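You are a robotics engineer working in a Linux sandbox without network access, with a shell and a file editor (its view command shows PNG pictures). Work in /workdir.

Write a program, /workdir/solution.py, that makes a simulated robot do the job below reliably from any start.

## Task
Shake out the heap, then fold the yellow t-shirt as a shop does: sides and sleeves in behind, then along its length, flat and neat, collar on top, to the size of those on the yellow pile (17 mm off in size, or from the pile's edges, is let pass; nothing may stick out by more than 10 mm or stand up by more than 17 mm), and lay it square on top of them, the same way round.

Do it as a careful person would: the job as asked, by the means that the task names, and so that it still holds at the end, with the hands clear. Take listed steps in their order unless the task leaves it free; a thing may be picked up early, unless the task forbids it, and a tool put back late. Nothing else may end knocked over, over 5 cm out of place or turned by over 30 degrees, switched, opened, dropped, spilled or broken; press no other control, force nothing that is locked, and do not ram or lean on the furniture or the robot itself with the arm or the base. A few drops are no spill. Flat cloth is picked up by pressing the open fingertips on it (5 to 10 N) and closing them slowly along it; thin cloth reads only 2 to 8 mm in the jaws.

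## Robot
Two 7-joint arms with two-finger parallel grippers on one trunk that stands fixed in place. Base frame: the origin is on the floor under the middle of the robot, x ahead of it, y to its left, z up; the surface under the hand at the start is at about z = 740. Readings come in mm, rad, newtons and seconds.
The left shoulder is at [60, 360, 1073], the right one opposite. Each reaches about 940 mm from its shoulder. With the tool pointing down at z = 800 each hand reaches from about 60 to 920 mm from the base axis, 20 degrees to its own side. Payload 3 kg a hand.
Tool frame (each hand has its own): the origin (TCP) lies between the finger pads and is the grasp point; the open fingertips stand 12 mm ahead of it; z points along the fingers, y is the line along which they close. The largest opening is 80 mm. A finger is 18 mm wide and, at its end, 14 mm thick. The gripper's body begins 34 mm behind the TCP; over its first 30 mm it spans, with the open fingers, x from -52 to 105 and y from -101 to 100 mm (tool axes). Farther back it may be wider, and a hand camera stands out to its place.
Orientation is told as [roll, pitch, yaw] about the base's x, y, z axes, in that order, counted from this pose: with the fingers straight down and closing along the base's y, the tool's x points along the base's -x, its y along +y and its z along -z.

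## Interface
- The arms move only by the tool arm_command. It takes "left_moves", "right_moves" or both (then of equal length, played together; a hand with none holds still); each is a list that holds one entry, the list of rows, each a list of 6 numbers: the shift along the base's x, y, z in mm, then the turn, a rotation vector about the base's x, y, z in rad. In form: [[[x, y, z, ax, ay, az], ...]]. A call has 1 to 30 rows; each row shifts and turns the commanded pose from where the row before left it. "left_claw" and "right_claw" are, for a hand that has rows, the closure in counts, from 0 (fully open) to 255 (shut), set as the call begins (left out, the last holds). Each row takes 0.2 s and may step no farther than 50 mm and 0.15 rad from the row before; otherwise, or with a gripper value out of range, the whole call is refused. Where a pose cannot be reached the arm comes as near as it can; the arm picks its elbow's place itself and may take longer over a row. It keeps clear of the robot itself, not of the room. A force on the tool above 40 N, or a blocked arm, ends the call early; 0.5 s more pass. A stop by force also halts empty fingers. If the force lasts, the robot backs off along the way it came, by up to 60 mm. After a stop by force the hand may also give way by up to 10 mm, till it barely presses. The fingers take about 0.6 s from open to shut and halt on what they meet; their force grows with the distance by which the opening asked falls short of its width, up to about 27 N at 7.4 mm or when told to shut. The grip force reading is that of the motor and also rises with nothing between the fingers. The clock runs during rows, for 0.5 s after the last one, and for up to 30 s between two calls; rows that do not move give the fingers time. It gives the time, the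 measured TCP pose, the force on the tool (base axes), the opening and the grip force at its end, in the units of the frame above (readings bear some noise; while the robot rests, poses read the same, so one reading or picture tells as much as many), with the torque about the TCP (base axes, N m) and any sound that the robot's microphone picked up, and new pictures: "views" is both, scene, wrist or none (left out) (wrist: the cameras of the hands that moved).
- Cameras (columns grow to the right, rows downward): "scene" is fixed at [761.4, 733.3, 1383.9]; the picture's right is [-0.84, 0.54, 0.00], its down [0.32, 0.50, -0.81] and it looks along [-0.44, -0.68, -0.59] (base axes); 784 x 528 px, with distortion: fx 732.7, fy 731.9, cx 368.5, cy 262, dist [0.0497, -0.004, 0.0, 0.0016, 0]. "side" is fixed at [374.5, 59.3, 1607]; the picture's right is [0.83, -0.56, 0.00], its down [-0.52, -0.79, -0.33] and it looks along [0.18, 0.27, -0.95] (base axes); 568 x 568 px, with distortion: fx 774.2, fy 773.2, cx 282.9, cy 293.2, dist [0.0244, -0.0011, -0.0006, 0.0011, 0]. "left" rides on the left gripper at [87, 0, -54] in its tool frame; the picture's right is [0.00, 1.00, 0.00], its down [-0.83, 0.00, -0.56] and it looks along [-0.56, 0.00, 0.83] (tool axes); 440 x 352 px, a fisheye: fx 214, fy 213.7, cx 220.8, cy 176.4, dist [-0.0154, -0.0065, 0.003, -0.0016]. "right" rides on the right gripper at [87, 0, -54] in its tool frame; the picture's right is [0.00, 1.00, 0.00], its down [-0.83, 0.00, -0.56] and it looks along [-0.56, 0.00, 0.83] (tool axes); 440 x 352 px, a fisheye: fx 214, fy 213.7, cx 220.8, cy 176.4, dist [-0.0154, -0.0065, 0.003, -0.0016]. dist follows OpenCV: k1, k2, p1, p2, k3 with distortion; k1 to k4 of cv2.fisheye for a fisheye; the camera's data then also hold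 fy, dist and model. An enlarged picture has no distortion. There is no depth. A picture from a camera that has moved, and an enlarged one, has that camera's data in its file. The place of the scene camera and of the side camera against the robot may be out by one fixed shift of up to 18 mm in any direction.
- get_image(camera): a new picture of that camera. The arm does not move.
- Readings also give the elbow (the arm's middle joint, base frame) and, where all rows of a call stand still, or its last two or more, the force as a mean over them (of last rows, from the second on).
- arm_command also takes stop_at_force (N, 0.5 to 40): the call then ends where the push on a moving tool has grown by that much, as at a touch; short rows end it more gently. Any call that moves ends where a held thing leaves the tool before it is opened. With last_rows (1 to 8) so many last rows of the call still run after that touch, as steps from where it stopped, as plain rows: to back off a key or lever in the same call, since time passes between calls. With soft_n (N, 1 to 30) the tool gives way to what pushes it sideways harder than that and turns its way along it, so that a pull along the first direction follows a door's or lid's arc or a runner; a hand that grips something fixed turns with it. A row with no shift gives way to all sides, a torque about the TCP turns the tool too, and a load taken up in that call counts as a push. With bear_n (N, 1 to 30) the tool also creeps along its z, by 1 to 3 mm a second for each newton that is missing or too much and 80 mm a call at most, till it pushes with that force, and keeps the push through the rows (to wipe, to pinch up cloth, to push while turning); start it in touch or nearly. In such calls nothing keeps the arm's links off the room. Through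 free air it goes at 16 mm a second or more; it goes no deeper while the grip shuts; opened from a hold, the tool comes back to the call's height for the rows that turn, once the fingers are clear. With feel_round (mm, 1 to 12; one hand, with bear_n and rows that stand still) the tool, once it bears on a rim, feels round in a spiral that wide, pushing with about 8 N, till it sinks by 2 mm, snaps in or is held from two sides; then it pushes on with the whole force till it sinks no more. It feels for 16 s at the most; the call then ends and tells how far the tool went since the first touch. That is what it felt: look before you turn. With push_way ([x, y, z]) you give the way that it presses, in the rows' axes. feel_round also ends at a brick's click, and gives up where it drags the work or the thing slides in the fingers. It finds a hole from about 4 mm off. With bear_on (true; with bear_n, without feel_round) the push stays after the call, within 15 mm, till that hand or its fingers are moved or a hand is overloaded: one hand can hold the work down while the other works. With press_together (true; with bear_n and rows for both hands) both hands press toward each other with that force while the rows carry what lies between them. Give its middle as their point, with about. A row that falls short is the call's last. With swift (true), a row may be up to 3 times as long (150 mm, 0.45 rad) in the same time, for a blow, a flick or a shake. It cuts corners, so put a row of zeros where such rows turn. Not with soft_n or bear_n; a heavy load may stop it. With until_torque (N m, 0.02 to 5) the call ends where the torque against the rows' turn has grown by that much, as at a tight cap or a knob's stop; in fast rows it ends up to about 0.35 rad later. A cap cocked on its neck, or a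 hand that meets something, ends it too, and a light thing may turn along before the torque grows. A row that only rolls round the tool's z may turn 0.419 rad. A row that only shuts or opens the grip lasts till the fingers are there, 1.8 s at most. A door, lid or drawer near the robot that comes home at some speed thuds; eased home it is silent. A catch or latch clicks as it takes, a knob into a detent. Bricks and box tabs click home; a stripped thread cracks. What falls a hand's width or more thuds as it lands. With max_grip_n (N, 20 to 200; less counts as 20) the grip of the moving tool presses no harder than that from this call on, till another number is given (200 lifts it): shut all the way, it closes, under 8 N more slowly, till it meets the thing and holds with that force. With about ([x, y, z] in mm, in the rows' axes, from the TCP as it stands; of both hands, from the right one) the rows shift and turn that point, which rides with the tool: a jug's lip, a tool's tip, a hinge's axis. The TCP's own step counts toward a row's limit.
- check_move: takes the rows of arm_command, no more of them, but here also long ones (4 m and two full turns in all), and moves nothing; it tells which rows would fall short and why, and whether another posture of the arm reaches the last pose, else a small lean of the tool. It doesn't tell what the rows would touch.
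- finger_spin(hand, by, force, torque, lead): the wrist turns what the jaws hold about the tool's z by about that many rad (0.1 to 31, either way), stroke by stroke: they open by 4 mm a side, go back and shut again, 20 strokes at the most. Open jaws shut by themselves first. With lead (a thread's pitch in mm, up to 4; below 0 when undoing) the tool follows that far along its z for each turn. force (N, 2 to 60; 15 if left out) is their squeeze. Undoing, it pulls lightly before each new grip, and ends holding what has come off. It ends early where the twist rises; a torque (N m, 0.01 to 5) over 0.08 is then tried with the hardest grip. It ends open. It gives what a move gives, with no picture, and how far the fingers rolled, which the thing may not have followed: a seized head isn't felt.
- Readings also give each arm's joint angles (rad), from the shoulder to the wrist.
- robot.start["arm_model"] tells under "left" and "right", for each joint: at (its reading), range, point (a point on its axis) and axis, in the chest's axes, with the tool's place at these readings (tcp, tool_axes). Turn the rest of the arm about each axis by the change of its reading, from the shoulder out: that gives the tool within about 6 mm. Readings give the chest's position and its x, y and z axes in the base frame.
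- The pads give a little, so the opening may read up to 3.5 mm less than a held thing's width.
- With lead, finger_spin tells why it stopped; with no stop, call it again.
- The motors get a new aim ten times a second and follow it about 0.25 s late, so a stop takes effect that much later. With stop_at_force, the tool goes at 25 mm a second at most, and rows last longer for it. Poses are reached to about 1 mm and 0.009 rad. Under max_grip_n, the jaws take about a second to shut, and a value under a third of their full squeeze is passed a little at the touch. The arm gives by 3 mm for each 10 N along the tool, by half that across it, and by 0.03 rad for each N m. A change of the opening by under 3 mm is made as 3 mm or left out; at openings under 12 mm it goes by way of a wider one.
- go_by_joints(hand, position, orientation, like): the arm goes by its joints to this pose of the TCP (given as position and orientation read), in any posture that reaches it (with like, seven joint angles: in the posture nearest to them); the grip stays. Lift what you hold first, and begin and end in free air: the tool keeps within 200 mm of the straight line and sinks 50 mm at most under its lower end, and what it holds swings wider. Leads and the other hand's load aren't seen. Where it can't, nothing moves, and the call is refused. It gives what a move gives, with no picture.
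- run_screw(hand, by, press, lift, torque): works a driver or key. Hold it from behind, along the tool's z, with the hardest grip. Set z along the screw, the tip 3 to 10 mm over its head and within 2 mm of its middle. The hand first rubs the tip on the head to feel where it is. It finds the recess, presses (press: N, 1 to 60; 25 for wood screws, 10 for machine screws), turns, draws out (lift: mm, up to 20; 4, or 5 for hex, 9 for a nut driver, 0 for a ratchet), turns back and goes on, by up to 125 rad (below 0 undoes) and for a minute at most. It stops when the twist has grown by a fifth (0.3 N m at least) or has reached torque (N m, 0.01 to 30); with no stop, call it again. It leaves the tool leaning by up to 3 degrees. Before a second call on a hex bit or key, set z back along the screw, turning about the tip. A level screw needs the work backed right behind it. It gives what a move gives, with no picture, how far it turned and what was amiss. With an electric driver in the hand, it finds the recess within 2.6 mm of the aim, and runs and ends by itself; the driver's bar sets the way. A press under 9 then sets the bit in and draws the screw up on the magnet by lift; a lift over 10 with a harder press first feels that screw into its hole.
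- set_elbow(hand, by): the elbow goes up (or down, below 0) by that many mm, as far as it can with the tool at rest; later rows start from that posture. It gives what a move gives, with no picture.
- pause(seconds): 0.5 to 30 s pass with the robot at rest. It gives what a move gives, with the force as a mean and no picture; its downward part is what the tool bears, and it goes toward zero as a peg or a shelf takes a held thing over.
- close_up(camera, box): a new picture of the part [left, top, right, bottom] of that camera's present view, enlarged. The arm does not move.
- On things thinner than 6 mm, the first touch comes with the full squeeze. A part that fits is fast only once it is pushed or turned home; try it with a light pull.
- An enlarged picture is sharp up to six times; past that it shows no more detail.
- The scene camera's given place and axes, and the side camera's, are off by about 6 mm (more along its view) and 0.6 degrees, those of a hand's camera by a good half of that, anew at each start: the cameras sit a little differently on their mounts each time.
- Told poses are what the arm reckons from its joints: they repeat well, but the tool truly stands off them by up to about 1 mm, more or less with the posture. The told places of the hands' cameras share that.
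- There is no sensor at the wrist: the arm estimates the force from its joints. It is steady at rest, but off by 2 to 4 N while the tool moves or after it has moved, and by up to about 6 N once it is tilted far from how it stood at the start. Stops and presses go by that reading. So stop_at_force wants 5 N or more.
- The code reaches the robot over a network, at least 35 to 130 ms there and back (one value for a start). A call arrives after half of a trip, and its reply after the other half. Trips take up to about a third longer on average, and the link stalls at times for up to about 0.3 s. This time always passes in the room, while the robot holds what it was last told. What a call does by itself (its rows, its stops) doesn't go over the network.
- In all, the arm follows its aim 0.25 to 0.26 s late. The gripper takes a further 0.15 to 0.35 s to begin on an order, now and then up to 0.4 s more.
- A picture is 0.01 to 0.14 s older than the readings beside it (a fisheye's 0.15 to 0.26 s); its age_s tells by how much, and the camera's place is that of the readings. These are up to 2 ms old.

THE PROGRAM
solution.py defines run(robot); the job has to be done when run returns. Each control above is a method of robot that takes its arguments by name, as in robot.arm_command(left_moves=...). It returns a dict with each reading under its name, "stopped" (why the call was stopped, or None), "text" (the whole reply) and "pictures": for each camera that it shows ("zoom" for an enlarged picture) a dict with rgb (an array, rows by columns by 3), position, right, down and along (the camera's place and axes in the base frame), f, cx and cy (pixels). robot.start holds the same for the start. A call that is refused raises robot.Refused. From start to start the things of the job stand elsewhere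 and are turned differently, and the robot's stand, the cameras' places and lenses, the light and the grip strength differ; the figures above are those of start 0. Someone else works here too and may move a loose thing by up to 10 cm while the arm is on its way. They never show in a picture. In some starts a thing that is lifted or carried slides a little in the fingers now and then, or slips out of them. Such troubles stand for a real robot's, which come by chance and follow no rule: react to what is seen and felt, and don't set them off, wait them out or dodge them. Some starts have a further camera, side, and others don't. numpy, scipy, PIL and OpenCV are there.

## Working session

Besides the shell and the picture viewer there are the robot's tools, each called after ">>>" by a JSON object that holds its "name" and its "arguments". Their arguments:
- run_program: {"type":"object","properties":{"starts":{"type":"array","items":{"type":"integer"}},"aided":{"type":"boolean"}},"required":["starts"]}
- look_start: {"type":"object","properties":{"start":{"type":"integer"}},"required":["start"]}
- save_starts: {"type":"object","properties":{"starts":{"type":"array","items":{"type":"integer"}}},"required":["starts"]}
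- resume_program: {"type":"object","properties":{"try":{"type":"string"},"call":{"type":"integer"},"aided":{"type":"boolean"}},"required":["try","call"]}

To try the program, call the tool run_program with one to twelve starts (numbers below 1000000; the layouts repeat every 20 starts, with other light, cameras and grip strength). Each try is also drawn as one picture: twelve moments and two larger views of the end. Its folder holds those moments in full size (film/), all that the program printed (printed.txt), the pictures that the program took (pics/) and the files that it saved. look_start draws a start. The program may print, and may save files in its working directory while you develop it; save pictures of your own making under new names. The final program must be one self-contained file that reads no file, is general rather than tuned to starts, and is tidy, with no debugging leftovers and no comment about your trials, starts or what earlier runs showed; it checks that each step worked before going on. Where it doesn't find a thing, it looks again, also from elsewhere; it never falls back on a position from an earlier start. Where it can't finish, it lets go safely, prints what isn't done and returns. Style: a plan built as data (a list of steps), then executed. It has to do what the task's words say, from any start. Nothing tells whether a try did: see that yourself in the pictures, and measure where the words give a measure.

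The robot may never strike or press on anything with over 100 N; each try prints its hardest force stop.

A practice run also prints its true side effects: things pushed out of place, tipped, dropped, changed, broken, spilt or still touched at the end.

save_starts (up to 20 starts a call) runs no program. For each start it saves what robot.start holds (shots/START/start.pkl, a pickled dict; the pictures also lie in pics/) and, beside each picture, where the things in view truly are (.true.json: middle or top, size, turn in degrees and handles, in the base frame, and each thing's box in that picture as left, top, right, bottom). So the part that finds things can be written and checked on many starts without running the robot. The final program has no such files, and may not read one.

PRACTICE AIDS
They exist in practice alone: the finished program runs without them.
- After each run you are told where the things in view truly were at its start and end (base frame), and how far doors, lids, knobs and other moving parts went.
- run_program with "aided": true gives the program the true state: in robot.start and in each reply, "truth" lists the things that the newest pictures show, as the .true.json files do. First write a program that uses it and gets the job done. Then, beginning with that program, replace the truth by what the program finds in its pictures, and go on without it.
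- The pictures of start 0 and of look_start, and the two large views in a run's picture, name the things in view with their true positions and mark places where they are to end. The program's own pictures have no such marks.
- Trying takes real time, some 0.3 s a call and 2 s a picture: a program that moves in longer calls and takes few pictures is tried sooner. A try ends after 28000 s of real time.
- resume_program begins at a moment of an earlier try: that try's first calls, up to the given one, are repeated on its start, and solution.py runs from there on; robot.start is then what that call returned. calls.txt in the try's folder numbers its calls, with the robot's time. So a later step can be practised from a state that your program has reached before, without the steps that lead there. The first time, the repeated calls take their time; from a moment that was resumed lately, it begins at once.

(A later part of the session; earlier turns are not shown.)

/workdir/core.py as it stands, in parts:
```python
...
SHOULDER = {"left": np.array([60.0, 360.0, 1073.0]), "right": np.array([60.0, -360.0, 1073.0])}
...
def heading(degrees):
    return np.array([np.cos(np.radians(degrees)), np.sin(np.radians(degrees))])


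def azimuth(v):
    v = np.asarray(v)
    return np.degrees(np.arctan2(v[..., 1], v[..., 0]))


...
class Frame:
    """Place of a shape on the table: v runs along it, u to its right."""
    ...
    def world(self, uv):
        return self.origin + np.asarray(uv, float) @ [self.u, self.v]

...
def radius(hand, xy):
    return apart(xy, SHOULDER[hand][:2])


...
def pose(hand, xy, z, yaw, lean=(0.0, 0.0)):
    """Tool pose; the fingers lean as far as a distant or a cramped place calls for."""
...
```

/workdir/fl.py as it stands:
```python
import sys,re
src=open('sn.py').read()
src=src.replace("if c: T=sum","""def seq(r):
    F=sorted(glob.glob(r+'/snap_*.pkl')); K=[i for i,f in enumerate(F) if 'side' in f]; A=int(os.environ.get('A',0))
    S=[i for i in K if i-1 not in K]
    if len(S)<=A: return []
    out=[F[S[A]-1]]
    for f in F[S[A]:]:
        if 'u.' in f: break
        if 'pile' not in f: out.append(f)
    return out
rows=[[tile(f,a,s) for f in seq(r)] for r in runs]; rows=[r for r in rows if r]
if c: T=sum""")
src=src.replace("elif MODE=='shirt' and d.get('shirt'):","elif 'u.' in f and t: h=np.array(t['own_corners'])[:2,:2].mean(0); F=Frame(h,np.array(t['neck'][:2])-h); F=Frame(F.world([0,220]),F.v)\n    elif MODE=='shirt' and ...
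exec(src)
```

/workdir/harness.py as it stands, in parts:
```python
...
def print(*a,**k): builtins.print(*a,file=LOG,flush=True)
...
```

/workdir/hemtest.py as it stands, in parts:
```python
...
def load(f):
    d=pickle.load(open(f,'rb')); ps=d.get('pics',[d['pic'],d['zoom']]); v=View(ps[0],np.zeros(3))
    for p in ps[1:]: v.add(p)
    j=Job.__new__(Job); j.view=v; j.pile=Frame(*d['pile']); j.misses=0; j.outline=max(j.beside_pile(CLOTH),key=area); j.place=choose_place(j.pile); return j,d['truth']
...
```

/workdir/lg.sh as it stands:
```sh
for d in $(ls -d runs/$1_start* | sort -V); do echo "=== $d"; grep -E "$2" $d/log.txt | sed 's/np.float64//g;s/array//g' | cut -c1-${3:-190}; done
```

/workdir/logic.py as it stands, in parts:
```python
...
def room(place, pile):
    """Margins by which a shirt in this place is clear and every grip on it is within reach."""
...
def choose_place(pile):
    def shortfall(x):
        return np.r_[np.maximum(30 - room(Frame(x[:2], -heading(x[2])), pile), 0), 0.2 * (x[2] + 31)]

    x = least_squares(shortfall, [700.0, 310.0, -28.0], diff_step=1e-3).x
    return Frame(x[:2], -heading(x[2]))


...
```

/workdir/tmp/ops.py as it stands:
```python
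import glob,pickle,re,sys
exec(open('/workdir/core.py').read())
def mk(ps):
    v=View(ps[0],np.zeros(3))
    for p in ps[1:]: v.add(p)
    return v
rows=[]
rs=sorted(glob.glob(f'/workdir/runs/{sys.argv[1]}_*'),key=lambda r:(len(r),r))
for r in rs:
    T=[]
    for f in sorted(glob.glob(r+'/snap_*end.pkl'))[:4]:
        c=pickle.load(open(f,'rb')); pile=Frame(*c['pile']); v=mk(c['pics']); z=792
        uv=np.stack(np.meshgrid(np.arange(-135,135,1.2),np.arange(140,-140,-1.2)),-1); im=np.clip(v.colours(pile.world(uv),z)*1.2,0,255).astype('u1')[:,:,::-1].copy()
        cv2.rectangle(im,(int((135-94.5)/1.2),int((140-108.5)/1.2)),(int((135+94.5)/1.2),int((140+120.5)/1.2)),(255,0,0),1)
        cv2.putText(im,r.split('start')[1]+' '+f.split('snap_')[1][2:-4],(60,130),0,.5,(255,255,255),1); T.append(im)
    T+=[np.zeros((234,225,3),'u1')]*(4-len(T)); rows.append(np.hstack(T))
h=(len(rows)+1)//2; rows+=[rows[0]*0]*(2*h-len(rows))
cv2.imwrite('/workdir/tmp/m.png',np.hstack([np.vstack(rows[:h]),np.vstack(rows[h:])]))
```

```bash
cd /workdir && sh lg.sh 034 'layout|final|Could|REFUSED|Trying|limit|packet [0-9]|TRUE END end|^fold.*True' 200
```

```text
=== runs/034_start0
layout 0 {'bow': 28, 'srise': (-6, 0)}
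REFUSED go_by_joints it found no way there; nothing moved
packet 197 226 [94. 97. 94. 94. 92. 92. 91. 91.] [97. 98. 92. 92. 95. 92. 89. 85.]
final off 12.1 out 5.7 neck 0.115 slope -9.0 mid -9.1 [-5.1  1.4 12.1 -0.4] [-8.8  8. ]
final off 14.2 out 5.2 neck 0.203 slope -8.0 mid -8.2 [-3.9  4.2 14.2 -0.7] [-6.2  9. ]
TRUE END end corners [[-92.0, -102.0], [82.0, -97.0], [75.0, 112.0], [-108.0, 98.0]] neck [-21.  113.7] top 815.0 mid z 795.0 pile [695.0, 14.0, 771.0] -60.0
=== runs/034_start1
layout 1 {'srise': (-7, 5)}
fold 1 [78. 27.] [ 2. 30.] True
packet 178 221 [89. 87. 87. 86. 85. 84. 82. 81.] [88. 88. 85. 84. 84. 84. 84. 83.]
final off 8.7 out 10.6 neck 0.095 slope 4.6 mid 3.2 [ 3.9 -0.6 -6.6 -8.2] [-3.5 -8.6]
final off 8.7 out 11.9 neck 0.098 slope 3.4 mid 3.5 [ 6.5 -0.3 -6.7 -4. ] [-3.4 -8.7]
TRUE END end corners [[84.0, -109.0], [84.0, 116.0], [-85.0, 111.0], [-80.0, -106.0]] neck [  3.9 117.4] top 811.0 mid z 793.0 pile [657.0, -64.0, 771.0] -93.0
Could not check: something sticks out.
=== runs/034_start2
layout 2 {'srise': (-7, 5), 'upper': (34, 757.5, 17), 'ud': 24}
 [104 8s] t=220.0 stopped in row 6 (right hand): the force on the tool passed its limit at 40 N (the reading |l [716 366 760] F[-1  1 -1] o44.0 |r [674 266 764] F[0 0 0] o44.0
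packet 199 226 [90. 93. 94. 95. 97. 97. 97. 97.] [ 99. 101.  98.  97.  94.  92.  90.  88.]
final off 10.7 out 3.2 neck 0.116 slope 4.7 mid 7.0 [10.7  6.5 -4.1 -8.6] [ 8.9 -5.3]
final off 11.1 out 3.6 neck 0.129 slope 4.9 mid 8.3 [11.1  6.7 -5.6 -7.4] [ 9.1 -7.5]
TRUE END end corners [[88.0, -95.0], [110.0, 105.0], [-82.0, 127.0], [-85.0, -95.0]] neck [  6.1 121.4] top 812.0 mid z 791.0 pile [620.0, 41.0, 771.0] -99.0
=== runs/034_start3
layout 3 {'srise': (-7, 5)}
fold 1 [87. 32.] [ 2. 35.] True
packet 188 216 [95. 95. 93. 92. 89. 85. 81. 70.] [91. 88. 87. 86. 86. 85. 84. 85.]
final off 4.2 out 5.7 neck 0.103 slope 8.4 mid 0.1 [-1.4  2.5  2.5 -1.7] [-4.2 -3.2]
final off 2.6 out 3.0 neck 0.148 slope 7.4 mid 0.7 [ 0.1  2.4  0.4 -1.9] [-2.5 -2.6]
TRUE END end corners [[-80.0, -106.0], [84.0, -107.0], [89.0, 108.0], [-66.0, 110.0]] neck [  0.9 113.7] top 816.0 mid z 795.0 pile [568.0, -47.0, 771.0] -83.0
=== runs/034_start4
layout 4 {'srise': (-7, 5), 'upper': (34, 757.5, 17), 'ud': 24}
packet 180 224 [88. 90. 89. 89. 88. 86. 84. 81.] [89. 89. 84. 84. 84. 84. 85. 86.]
final off 8.5 out 3.0 neck 0.095 slope 2.3 mid -1.1 [-5.9 -5.8 -2.7 -1.7] [-7.4 -5.3]
final off 7.9 out 3.0 neck 0.119 slope -1.2 mid -2.0 [-6.3 -2.  -1.6  1.1] [-7.6 -3.7]
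TRUE END end corners [[-81.0, -108.0], [80.0, -108.0], [89.0, 104.0], [-85.0, 104.0]] neck [ 12.1 110.1] top 816.0 mid z 795.0 pile [568.0, -55.0, 771.0] -77.0
=== runs/034_start8
layout 8 {'bow': 28, 'srise': (-6, 0)}
packet 187 222 [92. 90. 90. 91. 92. 91. 90. 90.] [92. 92. 94. 94. 94. 93. 90. 89.]
final off 7.8 out 4.4 neck 0.127 slope -4.8 mid -4.6 [-1.8  4.3  7.8 -0.4] [-4.5  3.4]
final off 8.1 out 3.2 neck 0.122 slope -0.5 mid -4.8 [-3.1  6.1  7.3  2. ] [-5.6  4.3]
TRUE END end corners [[83.0, -102.0], [81.0, 106.0], [-109.0, 100.0], [-92.0, -107.0]] neck [-26.8 114.4] top 814.0 mid z 793.0 pile [582.0, -11.0, 771.0] -115.0
=== runs/034_start11
layout 11 {'srise': (-7, 5)}
fold 1 [89. 34.] [ 2. 37.] True
fold -1 [86. 48.] [14. 51.] True
packet 185 225 [95. 91. 88. 85. 86. 86. 85. 84.] [90. 88. 87. 87. 86. 85. 84. 82.]
final off 10.1 out 4.9 neck 0.120 slope 1.5 mid 3.4 [  1.3   1.9  -3.3 -10.1] [-0.6 -8.2]
final off 5.9 out 3.6 neck 0.122 slope -0.2 mid 1.9 [ 1.4  1.6 -4.3 -5.3] [-2.2 -5.9]
TRUE END end corners [[-94.0, -99.0], [79.0, -96.0], [88.0, 114.0], [-88.0, 111.0]] neck [  0.6 119.8] top 816.0 mid z 795.0 pile [702.0, -45.0, 771.0] -83.0
=== runs/034_start12
layout 12 {'bow': 28, 'srise': (-6, 0)}
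packet 187 223 [86. 85. 86. 87. 88. 88. 88. 88.] [91. 98. 91. 86. 86. 84. 82. 80.]
final off 8.5 out 4.7 neck 0.126 slope 0.7 mid 4.7 [ 4.7 -0.5 -3.8 -7.5] [ 1.8 -8.5]
final off 5.9 out 6.7 neck 0.133 slope -2.7 mid 2.1 [ 5.9  1.  -4.6 -4.1] [-0.8 -5.5]
TRUE END end corners [[-89.0, -103.0], [91.0, -102.0], [78.0, 118.0], [-79.0, 107.0]] neck [ -0.2 115. ] top 817.0 mid z 794.0 pile [710.0, -37.0, 771.0] -66.0
=== runs/034_start13
layout 13 {'srise': (-7, 5), 'upper': (34, 757.5, 17), 'ud': 24}
fold 1 [92. 33.] [ 2. 36.] True
packet 188 224 [90. 89. 89. 89. 89. 88. 87. 85.] [97. 96. 92. 90. 87. 85. 82. 82.]
final off 6.1 out 4.2 neck 0.113 slope -10.4 mid 1.4 [ 4.8  4.1 -3.  -6.1] [ 0.6 -4. ]
final off 5.9 out 3.6 neck 0.164 slope -5.9 mid 1.6 [ 2.4  5.9 -2.1 -2.6] [ 0.3 -4.5]
TRUE END end corners [[90.0, -96.0], [87.0, 112.0], [-89.0, 108.0], [-89.0, -100.0]] neck [ -1.6 118.2] top 815.0 mid z 795.0 pile [648.0, -12.0, 771.0] -102.0
=== runs/034_start14
layout 14 {'bow': 28, 'srise': (-6, 0)}
packet 193 225 [90. 92. 93. 96. 96. 97. 94. 92.] [94. 94. 94. 94. 95. 93. 89. 84.]
final off 24.1 out 14.6 neck 0.154 slope 4.6 mid 8.4 [20.9 -0.1  3.2 -6.9] [15.  -2.6]
final off 25.0 out 10.0 neck 0.174 slope 7.0 mid 6.8 [21.4  0.8  3.5 -4.8] [11.4 -1.5]
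TRUE END end corners [[-88.0, -102.0], [87.0, -103.0], [109.0, 100.0], [-98.0, 97.0]] neck [  4.1 115.4] top 817.0 mid z 794.0 pile [633.0, -37.0, 771.0] -83.0
Could not check: it is not square on the pile.
=== runs/034_start18
layout 18 {'srise': (-7, 5)}
fold 1 [82. 26.] [ 2. 29.] True
packet 182 215 [91. 89. 86. 86. 86. 84. 83. 82.] [92. 90. 87. 86. 85. 85. 83. 81.]
final off 6.4 out 6.7 neck 0.148 slope 4.2 mid -0.9 [ 0.2 -2.2  0.3 -3.9] [-6.4 -3. ]
final off 4.0 out 5.9 neck 0.140 slope 5.1 mid 0.1 [ 0.8 -0.9  1.9  0.9] [-3.8 -4. ]
TRUE END end corners [[84.0, -111.0], [89.0, 95.0], [-91.0, 95.0], [-89.0, -105.0]] neck [ -1.9 102.2] top 813.0 mid z 794.0 pile [691.0, -46.0, 771.0] -95.0
=== runs/034_start100
layout 100 {'bow': 28, 'srise': (-6, 0)}
packet 191 220 [88. 88. 89. 90. 91. 91. 90. 89.] [97. 99. 95. 88. 89. 87. 84. 79.]
final off 12.7 out 8.6 neck 0.108 slope -12.0 mid -2.3 [ 4.7 -0.6  8.  -1.6] [-1.   0.5]
final off 13.5 out 12.7 neck 0.131 slope -11.3 mid -3.2 [ 5.5 -1.4  7.9  3.2] [-4.   0.5]
TRUE END end corners [[-79.0, -114.0], [89.0, -107.0], [83.0, 108.0], [-101.0, 100.0]] neck [-13.4 112.8] top 813.0 mid z 793.0 pile [695.0, 14.0, 771.0] -60.0
Could not check: something sticks out.
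```

```bash
cd /workdir && M=shirt python3 fl.py 034 0 2.1 side 1,3,11,18,2,4,13 0 480 0 480
```

```text
(1603, 1832, 3)
```

View /workdir/tmp/m.png

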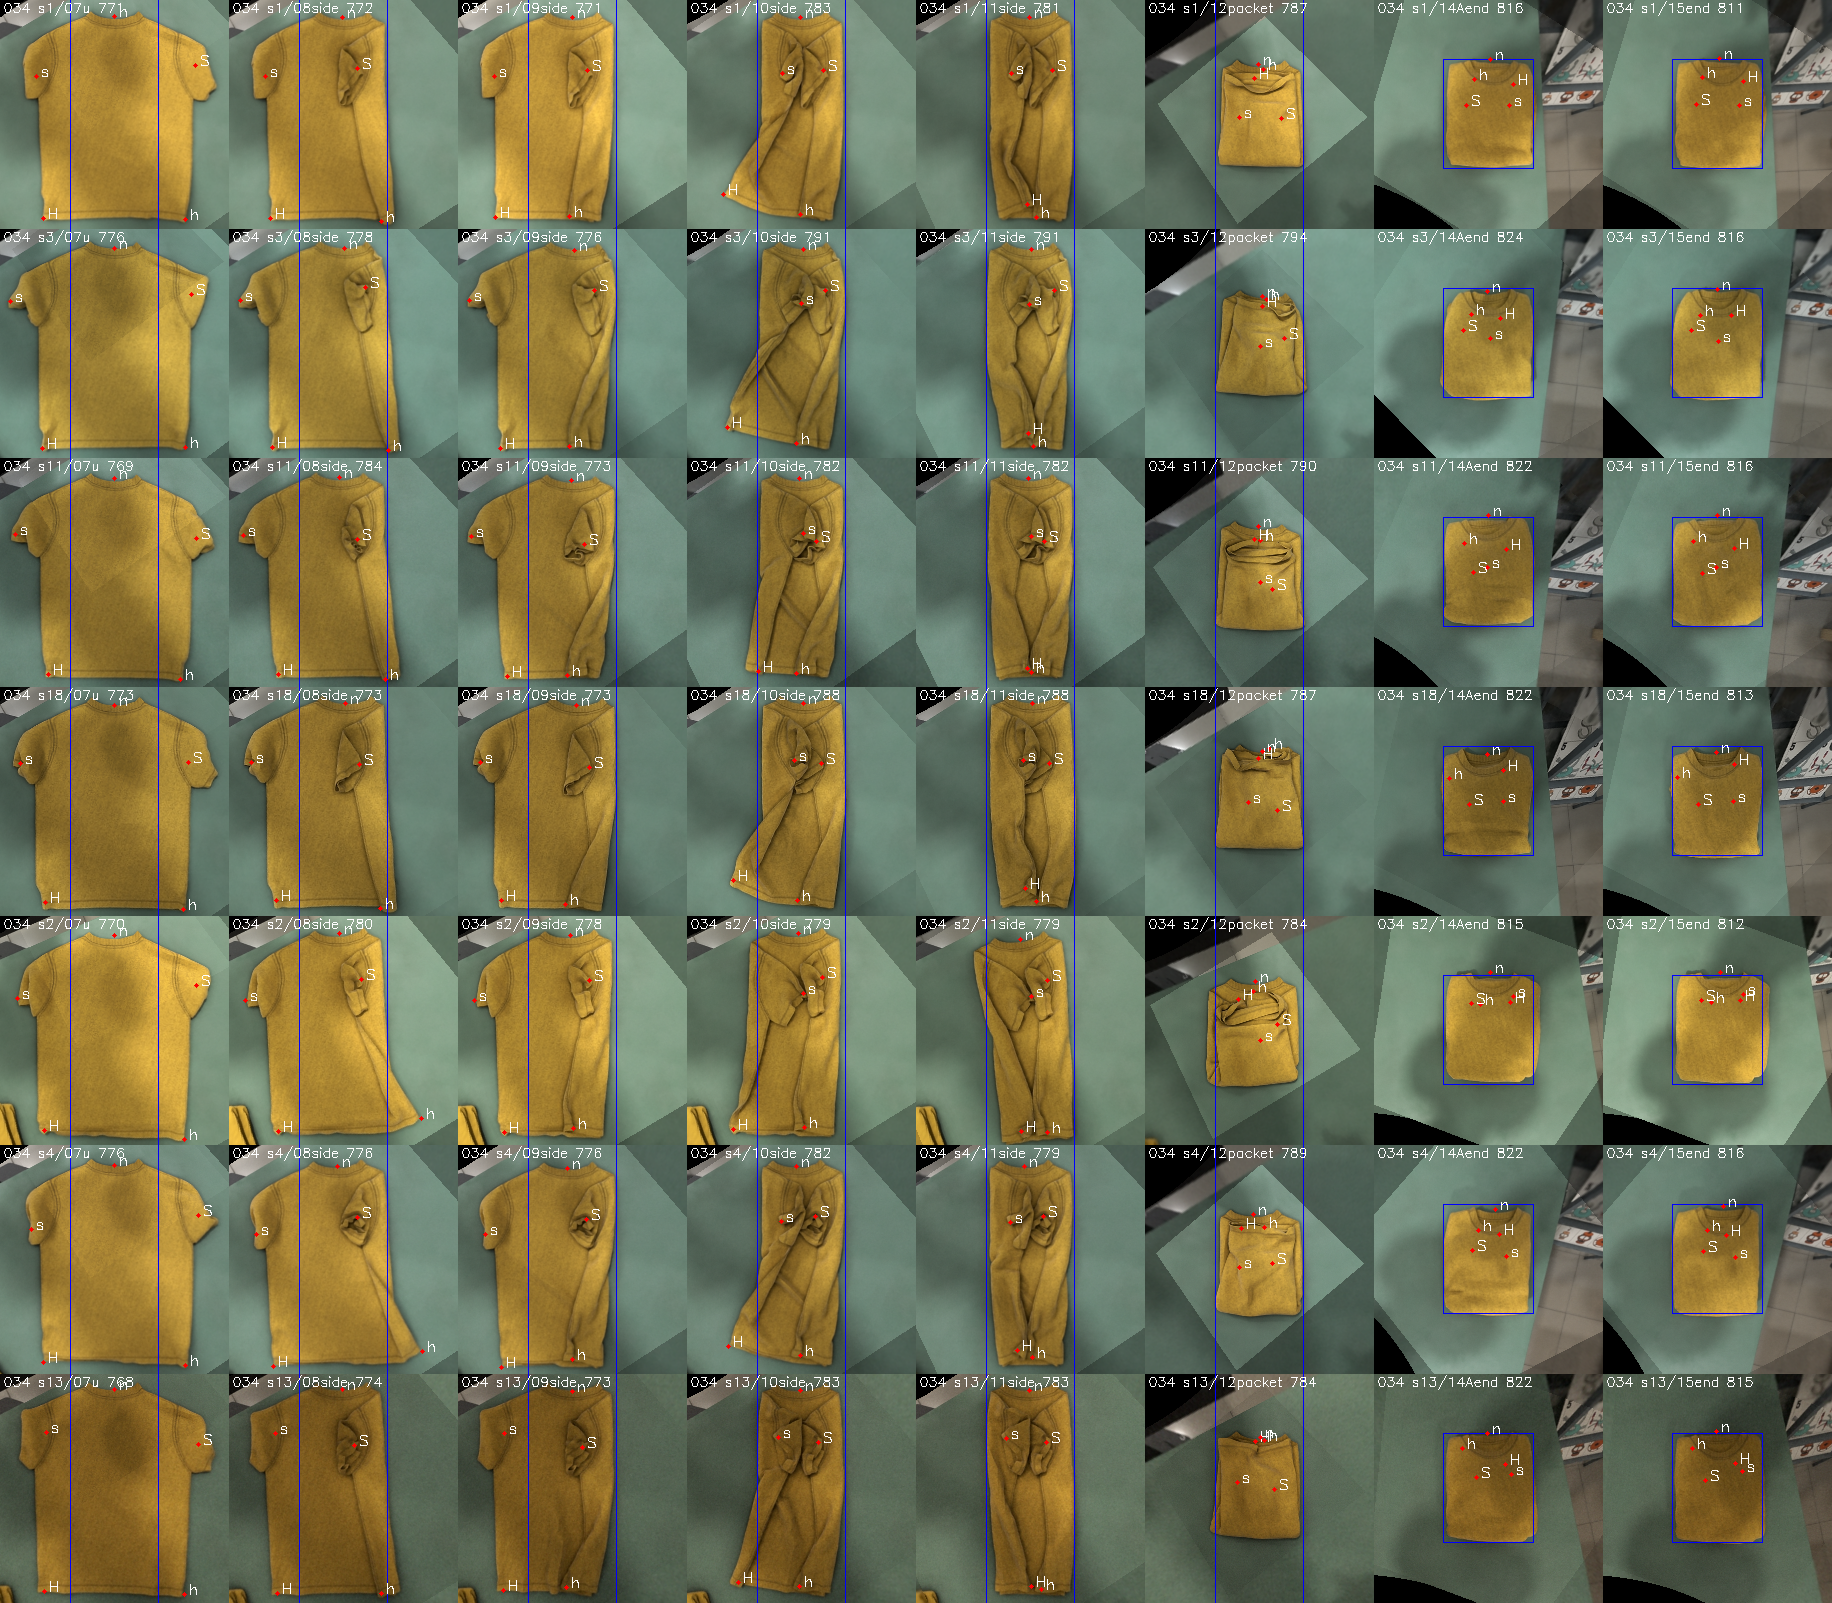

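```bash
cd /workdir && grep -B4 -A4 "passed its limit" runs/034_start2/log.txt | cut -c1-260; cat > tmp/lean.py <<'EOF'
import glob,pickle,re,sys
exec(open('/workdir/core.py').read())
for r in range(820,900,10):
    xy=SHOULDER['right'][:2]+r*heading(45.5); ang=67
    p,ax=pose('right',xy,757,ang,14*heading(ang)+4*heading(ang+90))
    body=np.array([[105,y,-34] for y in(-25,25)]+[[x,y,-34] for x in(-30,30) for y in(-101,101)])
    up=-ax[2,2]; lift=12*(up-1)+7*np.sqrt(1-up**2)
    print(r,'lean',round(np.degrees(np.arccos(up)),1),'lowest',((p+body@ax.T)[:,2]+lift).round().tolist())
for f in sorted(glob.glob('/workdir/runs/03[34]_*/log.txt')+glob.glob('/workdir/runs/027_*/log.txt')):
    m=re.findall(r'\|r \[ *(\d+) +(\d+) +(\d+)\] F\[(.*?)\] o44.0',open(f).read())
    print(f[14:-8],[(int(radius('right',np.array(x[:2],float))),x[2],x[3]) for x in m])
EOF
python3 tmp/lean.py; python3 tmp/ops.py 034
```

```text
 [97 16s] t=207.3  |l [666 320 823] F[-2  1 -1] o30.5
 [98 2s] t=208.9  |l [667 320 881] F[-2  0 -1] o79.9 |r [ 330 -170 1000] F[ 1 -2  0] o79.9
SNAP 11 side call 101 wall 1414 {'lies_open': 0.49, 'top_z': 779.0}
prof [69 70 73 77 78 76 77 79 80 80 79] [ 81  82  82  85  86  85  90  98 105 109 110] moved [ 21.3 -10.  -13.2 418.6] 1.0
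 [104 8s] t=220.0 stopped in row 6 (right hand): the force on the tool passed its limit at 40 N (the reading |l [716 366 760] F[-1  1 -1] o44.0 |r [674 266 764] F[0 0 0] o44.0
 [105 17s] t=221.9  |l [695 374 761] F[-1  1  0] o4.3 |r [653 274 764] F[0 0 0] o2.2
 [106 39s] t=226.0  |l [382 489 780] F[-1  0 -1] o4.3 |r [340 390 779] F[ 1 -1  0] o2.2
 [107 15s] t=227.6  |l [382 489 780] F[-1  0 -1] o36.2 |r [340 390 780] F[ 1 -1  0] o36.2
 [108 14s] t=229.5  |l [432 531 889] F[-1  1 -1] o36.2 |r [346 329 890] F[ 0 -1 -1] o36.2
820 lean 14.6 lowest [764.0, 768.0, 792.0, 806.0, 777.0, 791.0]
830 lean 16.2 lowest [761.0, 764.0, 794.0, 805.0, 777.0, 789.0]
840 lean 19.7 lowest [755.0, 756.0, 798.0, 804.0, 778.0, 784.0]
850 lean 23.3 lowest [748.0, 749.0, 801.0, 802.0, 778.0, 779.0]
860 lean 28.9 lowest [739.0, 737.0, 806.0, 800.0, 777.0, 771.0]
870 lean 34.7 lowest [729.0, 726.0, 810.0, 797.0, 777.0, 763.0]
880 lean 44.5 lowest [713.0, 707.0, 816.0, 791.0, 774.0, 750.0]
890 lean 52.3 lowest [701.0, 693.0, 818.0, 786.0, 772.0, 739.0]
027_start100 []
027_start103 []
027_start105 []
027_start106 []
027_start107 []
027_start109 []
027_start110 []
027_start113 []
027_start115 []
027_start116 []
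027_start117 []
027_start119 []
033_start0 [(835, '759', '1 0 1')]
033_start1 []
033_start100 []
033_start11 []
033_start12 []
033_start13 [(825, '759', '0 1 0')]
033_start14 [(831, '759', ' 0 -2 -1')]
033_start18 []
033_start2 []
033_start3 []
033_start4 []
033_start8 [(813, '759', ' 1  2 -1')]
034_start0 []
034_start1 []
034_start100 []
034_start11 []
034_start12 [(842, '759', '-2  1  1')]
034_start13 [(834, '759', '0 0 1')]
034_start14 []
034_start18 []
034_start2 [(876, '764', '0 0 0')]
034_start3 []
034_start4 [(831, '759', ' 0 -2  1')]
034_start8 [(849, '759', ' 0 -1  1')]
```

View /workdir/tmp/m.png

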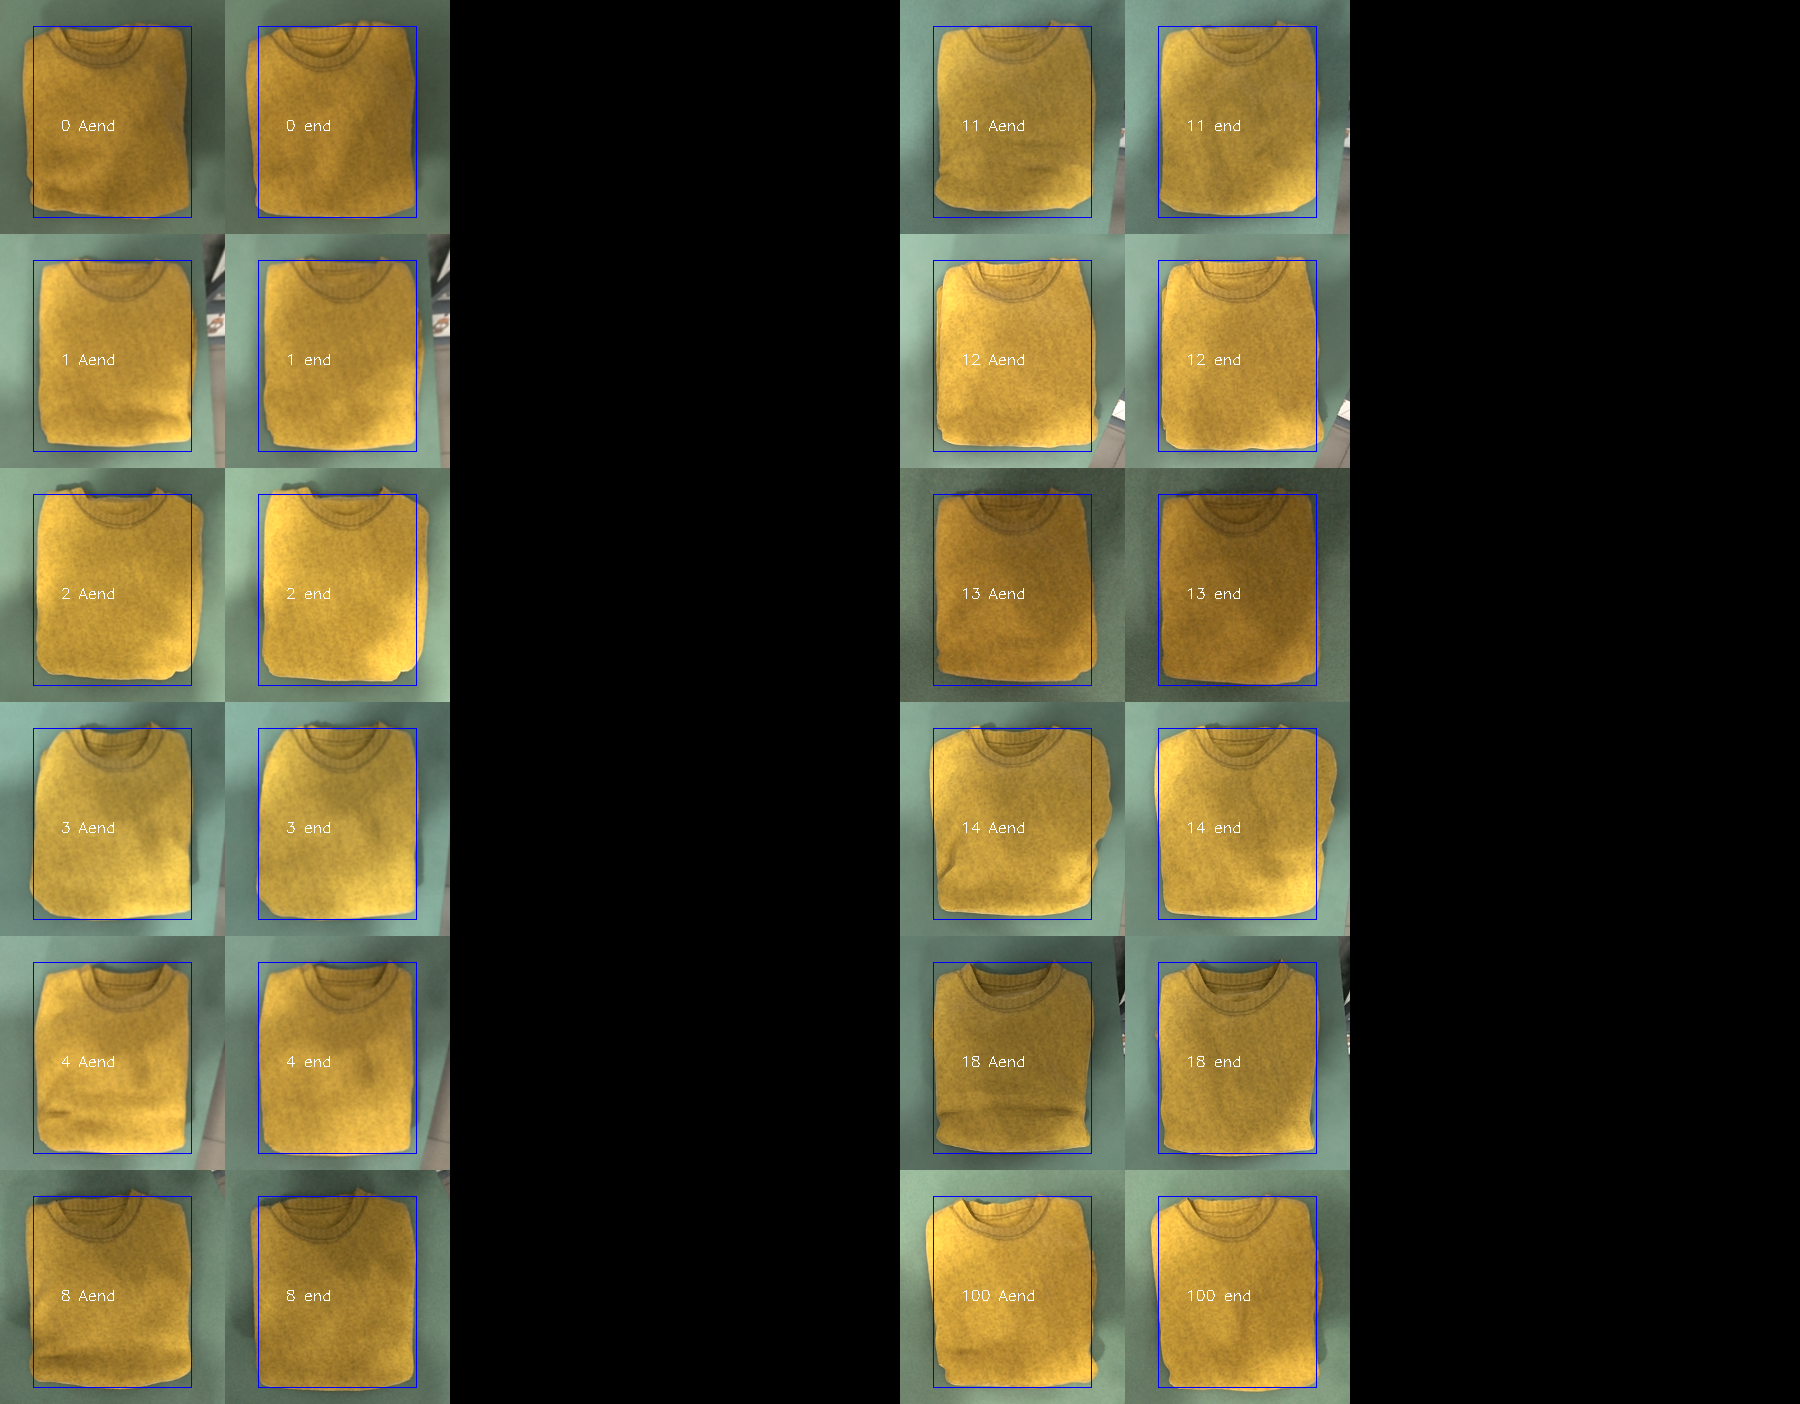

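```bash
cd /workdir && cat > tmp/room.py <<'EOF'
import glob,pickle,re,sys,json
exec(open('/workdir/core.py').read()); P={}; exec(open('/workdir/logic.py').read())
np.set_printoptions(precision=0,suppress=True,linewidth=200)
for n in range(20):
    for f in glob.glob(f'/workdir/shots/{n}/pics/*.true.json'):
        j=json.load(open(f)); j=j if isinstance(j,list) else j.get('things',[])
        for o in j:
            if o['name'].startswith('folded') and o['centre'][2]>765: tr=o
    F=Frame(tr['centre'][:2],heading(tr['yaw']+90)); F=Frame(F.world([0,6]),F.v); pl=choose_place(F)
    print(n,F.origin,round(tr['yaw']+90),'place',pl.origin,round(azimuth(-pl.v)),room(pl,F),'radii',radius('right',pl.world([[-54,12],[-54,390],[-64,210]])))
for f in sorted(glob.glob('/workdir/runs/03[134]_*/log.txt')):
    L=open(f).read(); m=re.findall(r'\|r \[ *(\d+) +(\d+) +(\d+)\] F\[(.*?)\] o(4[34]\.\d|3[56]\.\d|50\.\d|49\.\d)',L.split('fold -1')[-1].split('final')[0])
    print(f[14:-8],[(int(radius('right',np.array(x[:2],float))),int(x[2])) for x in m if int(x[2])<790][:3],end='; ')
EOF
python3 tmp/room.py
```

```text
0 [700.  17.] 30 place [694. 271.] -31 [42. 38. 40. 41. 30. 35. 30. 86.] radii [839. 831. 803.]
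1 [663. -64.] -3 place [694. 271.] -31 [ 94. 110.  40.  41.  30.  35.  30.  86.] radii [839. 831. 803.]
2 [626.  40.] -9 place [683. 314.] -27 [ 26.  10.  20.  17.   6.  28.  18. 102.] radii [863. 839. 819.]
3 [574. -46.] 7 place [694. 271.] -31 [72. 78. 40. 41. 30. 35. 30. 86.] radii [839. 831. 803.]
4 [575. -54.] 13 place [694. 271.] -31 [72. 79. 40. 41. 30. 35. 30. 86.] radii [839. 831. 803.]
5 [599. -59.] 0 place [694. 271.] -31 [ 91. 107.  40.  41.  30.  35.  30.  86.] radii [839. 831. 803.]
6 [718. -35.] -15 place [694. 271.] -31 [41. 36. 40. 41. 30. 35. 30. 86.] radii [839. 831. 803.]
7 [695. -19.] -10 place [687. 279.] -29 [39. 30. 30. 40. 29. 47. 30. 98.] radii [840. 820. 798.]
8 [587. -14.] -25 place [694. 271.] -31 [40. 38. 40. 41. 30. 35. 30. 86.] radii [839. 831. 803.]
9 [612. -13.] 26 place [686. 281.] -29 [37. 28. 29. 39. 28. 45. 28. 98.] radii [841. 822. 799.]
10 [743.  36.] -3 place [682. 276.] -30 [ 18.  36.  26.  46.  35.  43.  22. 100.] radii [834. 823. 797.]
11 [708. -44.] 7 place [694. 271.] -31 [ 87. 100.  40.  41.  30.  35.  30.  86.] radii [839. 831. 803.]
12 [715. -36.] 24 place [694. 271.] -31 [ 94. 114.  40.  41.  30.  35.  30.  86.] radii [839. 831. 803.]
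13 [654. -13.] -12 place [687. 279.] -29 [39. 29. 30. 39. 29. 47. 30. 98.] radii [840. 820. 798.]
14 [639. -36.] 7 place [694. 271.] -31 [70. 75. 40. 41. 30. 35. 30. 86.] radii [839. 831. 803.]
15 [693. -14.] 12 place [694. 271.] -31 [59. 59. 40. 41. 30. 35. 30. 86.] radii [839. 831. 803.]
16 [588. -16.] -24 place [694. 271.] -31 [43. 42. 40. 41. 30. 35. 30. 86.] radii [839. 831. 803.]
17 [660. -48.] 13 place [694. 271.] -31 [86. 99. 40. 41. 30. 35. 30. 86.] radii [839. 831. 803.]
18 [697. -47.] -5 place [694. 271.] -31 [71. 76. 40. 41. 30. 35. 30. 86.] radii [839. 831. 803.]
19 [599.  -6.] 16 place [686. 283.] -29 [38. 27. 29. 37. 27. 44. 27. 98.] radii [842. 823. 801.]
031_start0 [(862, 760), (833, 779), (805, 762)]; 031_start1 [(835, 759), (841, 780), (808, 761)]; 031_start100 [(797, 762)]; 031_start11 [(837, 759), (818, 779), (797, 762)]; 031_start12 [(830, 758), (838, 780), (806, 762)]; 031_start13 [(802, 761)]; 031_start14 [(836, 758), (832, 780), (807, 762)]; 031_start18 [(845, 759), (837, 780), (811, 762)]; 031_start2 [(816, 761)]; 031_start3 [(826, 759), (838, 780), (806, 762)]; 031_start4 [(838, 759), (819, 780), (793, 761)]; 031_start8 []; 033_start0 [(835, 759), (828, 780), (796, 762)]; 033_start1 [(840, 759), (831, 780), (804, 762)]; 033_start100 [(835, 758), (834, 780), (804, 762)]; 033_start11 [(832, 758), (830, 779), (798, 761)]; 033_start12 [(805, 759), (849, 779), (802, 766)]; 033_start13 [(825, 759), (835, 780), (797, 762)]; 033_start14 [(831, 759), (828, 779), (802, 762)]; 033_start18 [(819, 760), (841, 779), (801, 762)]; 033_start2 [(824, 759), (830, 780), (793, 762)]; 033_start3 [(840, 760), (836, 780), (808, 762)]; 033_start4 [(834, 759), (841, 780), (807, 762)]; 033_start8 [(813, 759), (829, 780), (790, 762)]; 034_start0 [(833, 759), (829, 780), (802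, 762)]; 034_start1 [(835, 758), (823, 779), (803, 762)]; 034_start100 [(846, 760), (825, 780), (807, 762)]; 034_start11 [(830, 759), (826, 779), (803, 762)]; 034_start12 [(842, 759), (836, 780), (816, 765)]; 034_start13 [(834, 759), (815, 779), (794, 763)]; 034_start14 [(841, 759), (822, 780), (805, 763)]; 034_start18 [(838, 760), (824, 779), (798, 762)]; 034_start2 [(876, 764), (800, 780), (806, 763)]; 034_start3 [(840, 759), (829, 780), (808, 762)]; 034_start4 [(831, 759), (824, 780), (798, 762)]; 034_start8 [(849, 759), (818, 780), (803, 763)]; 
```

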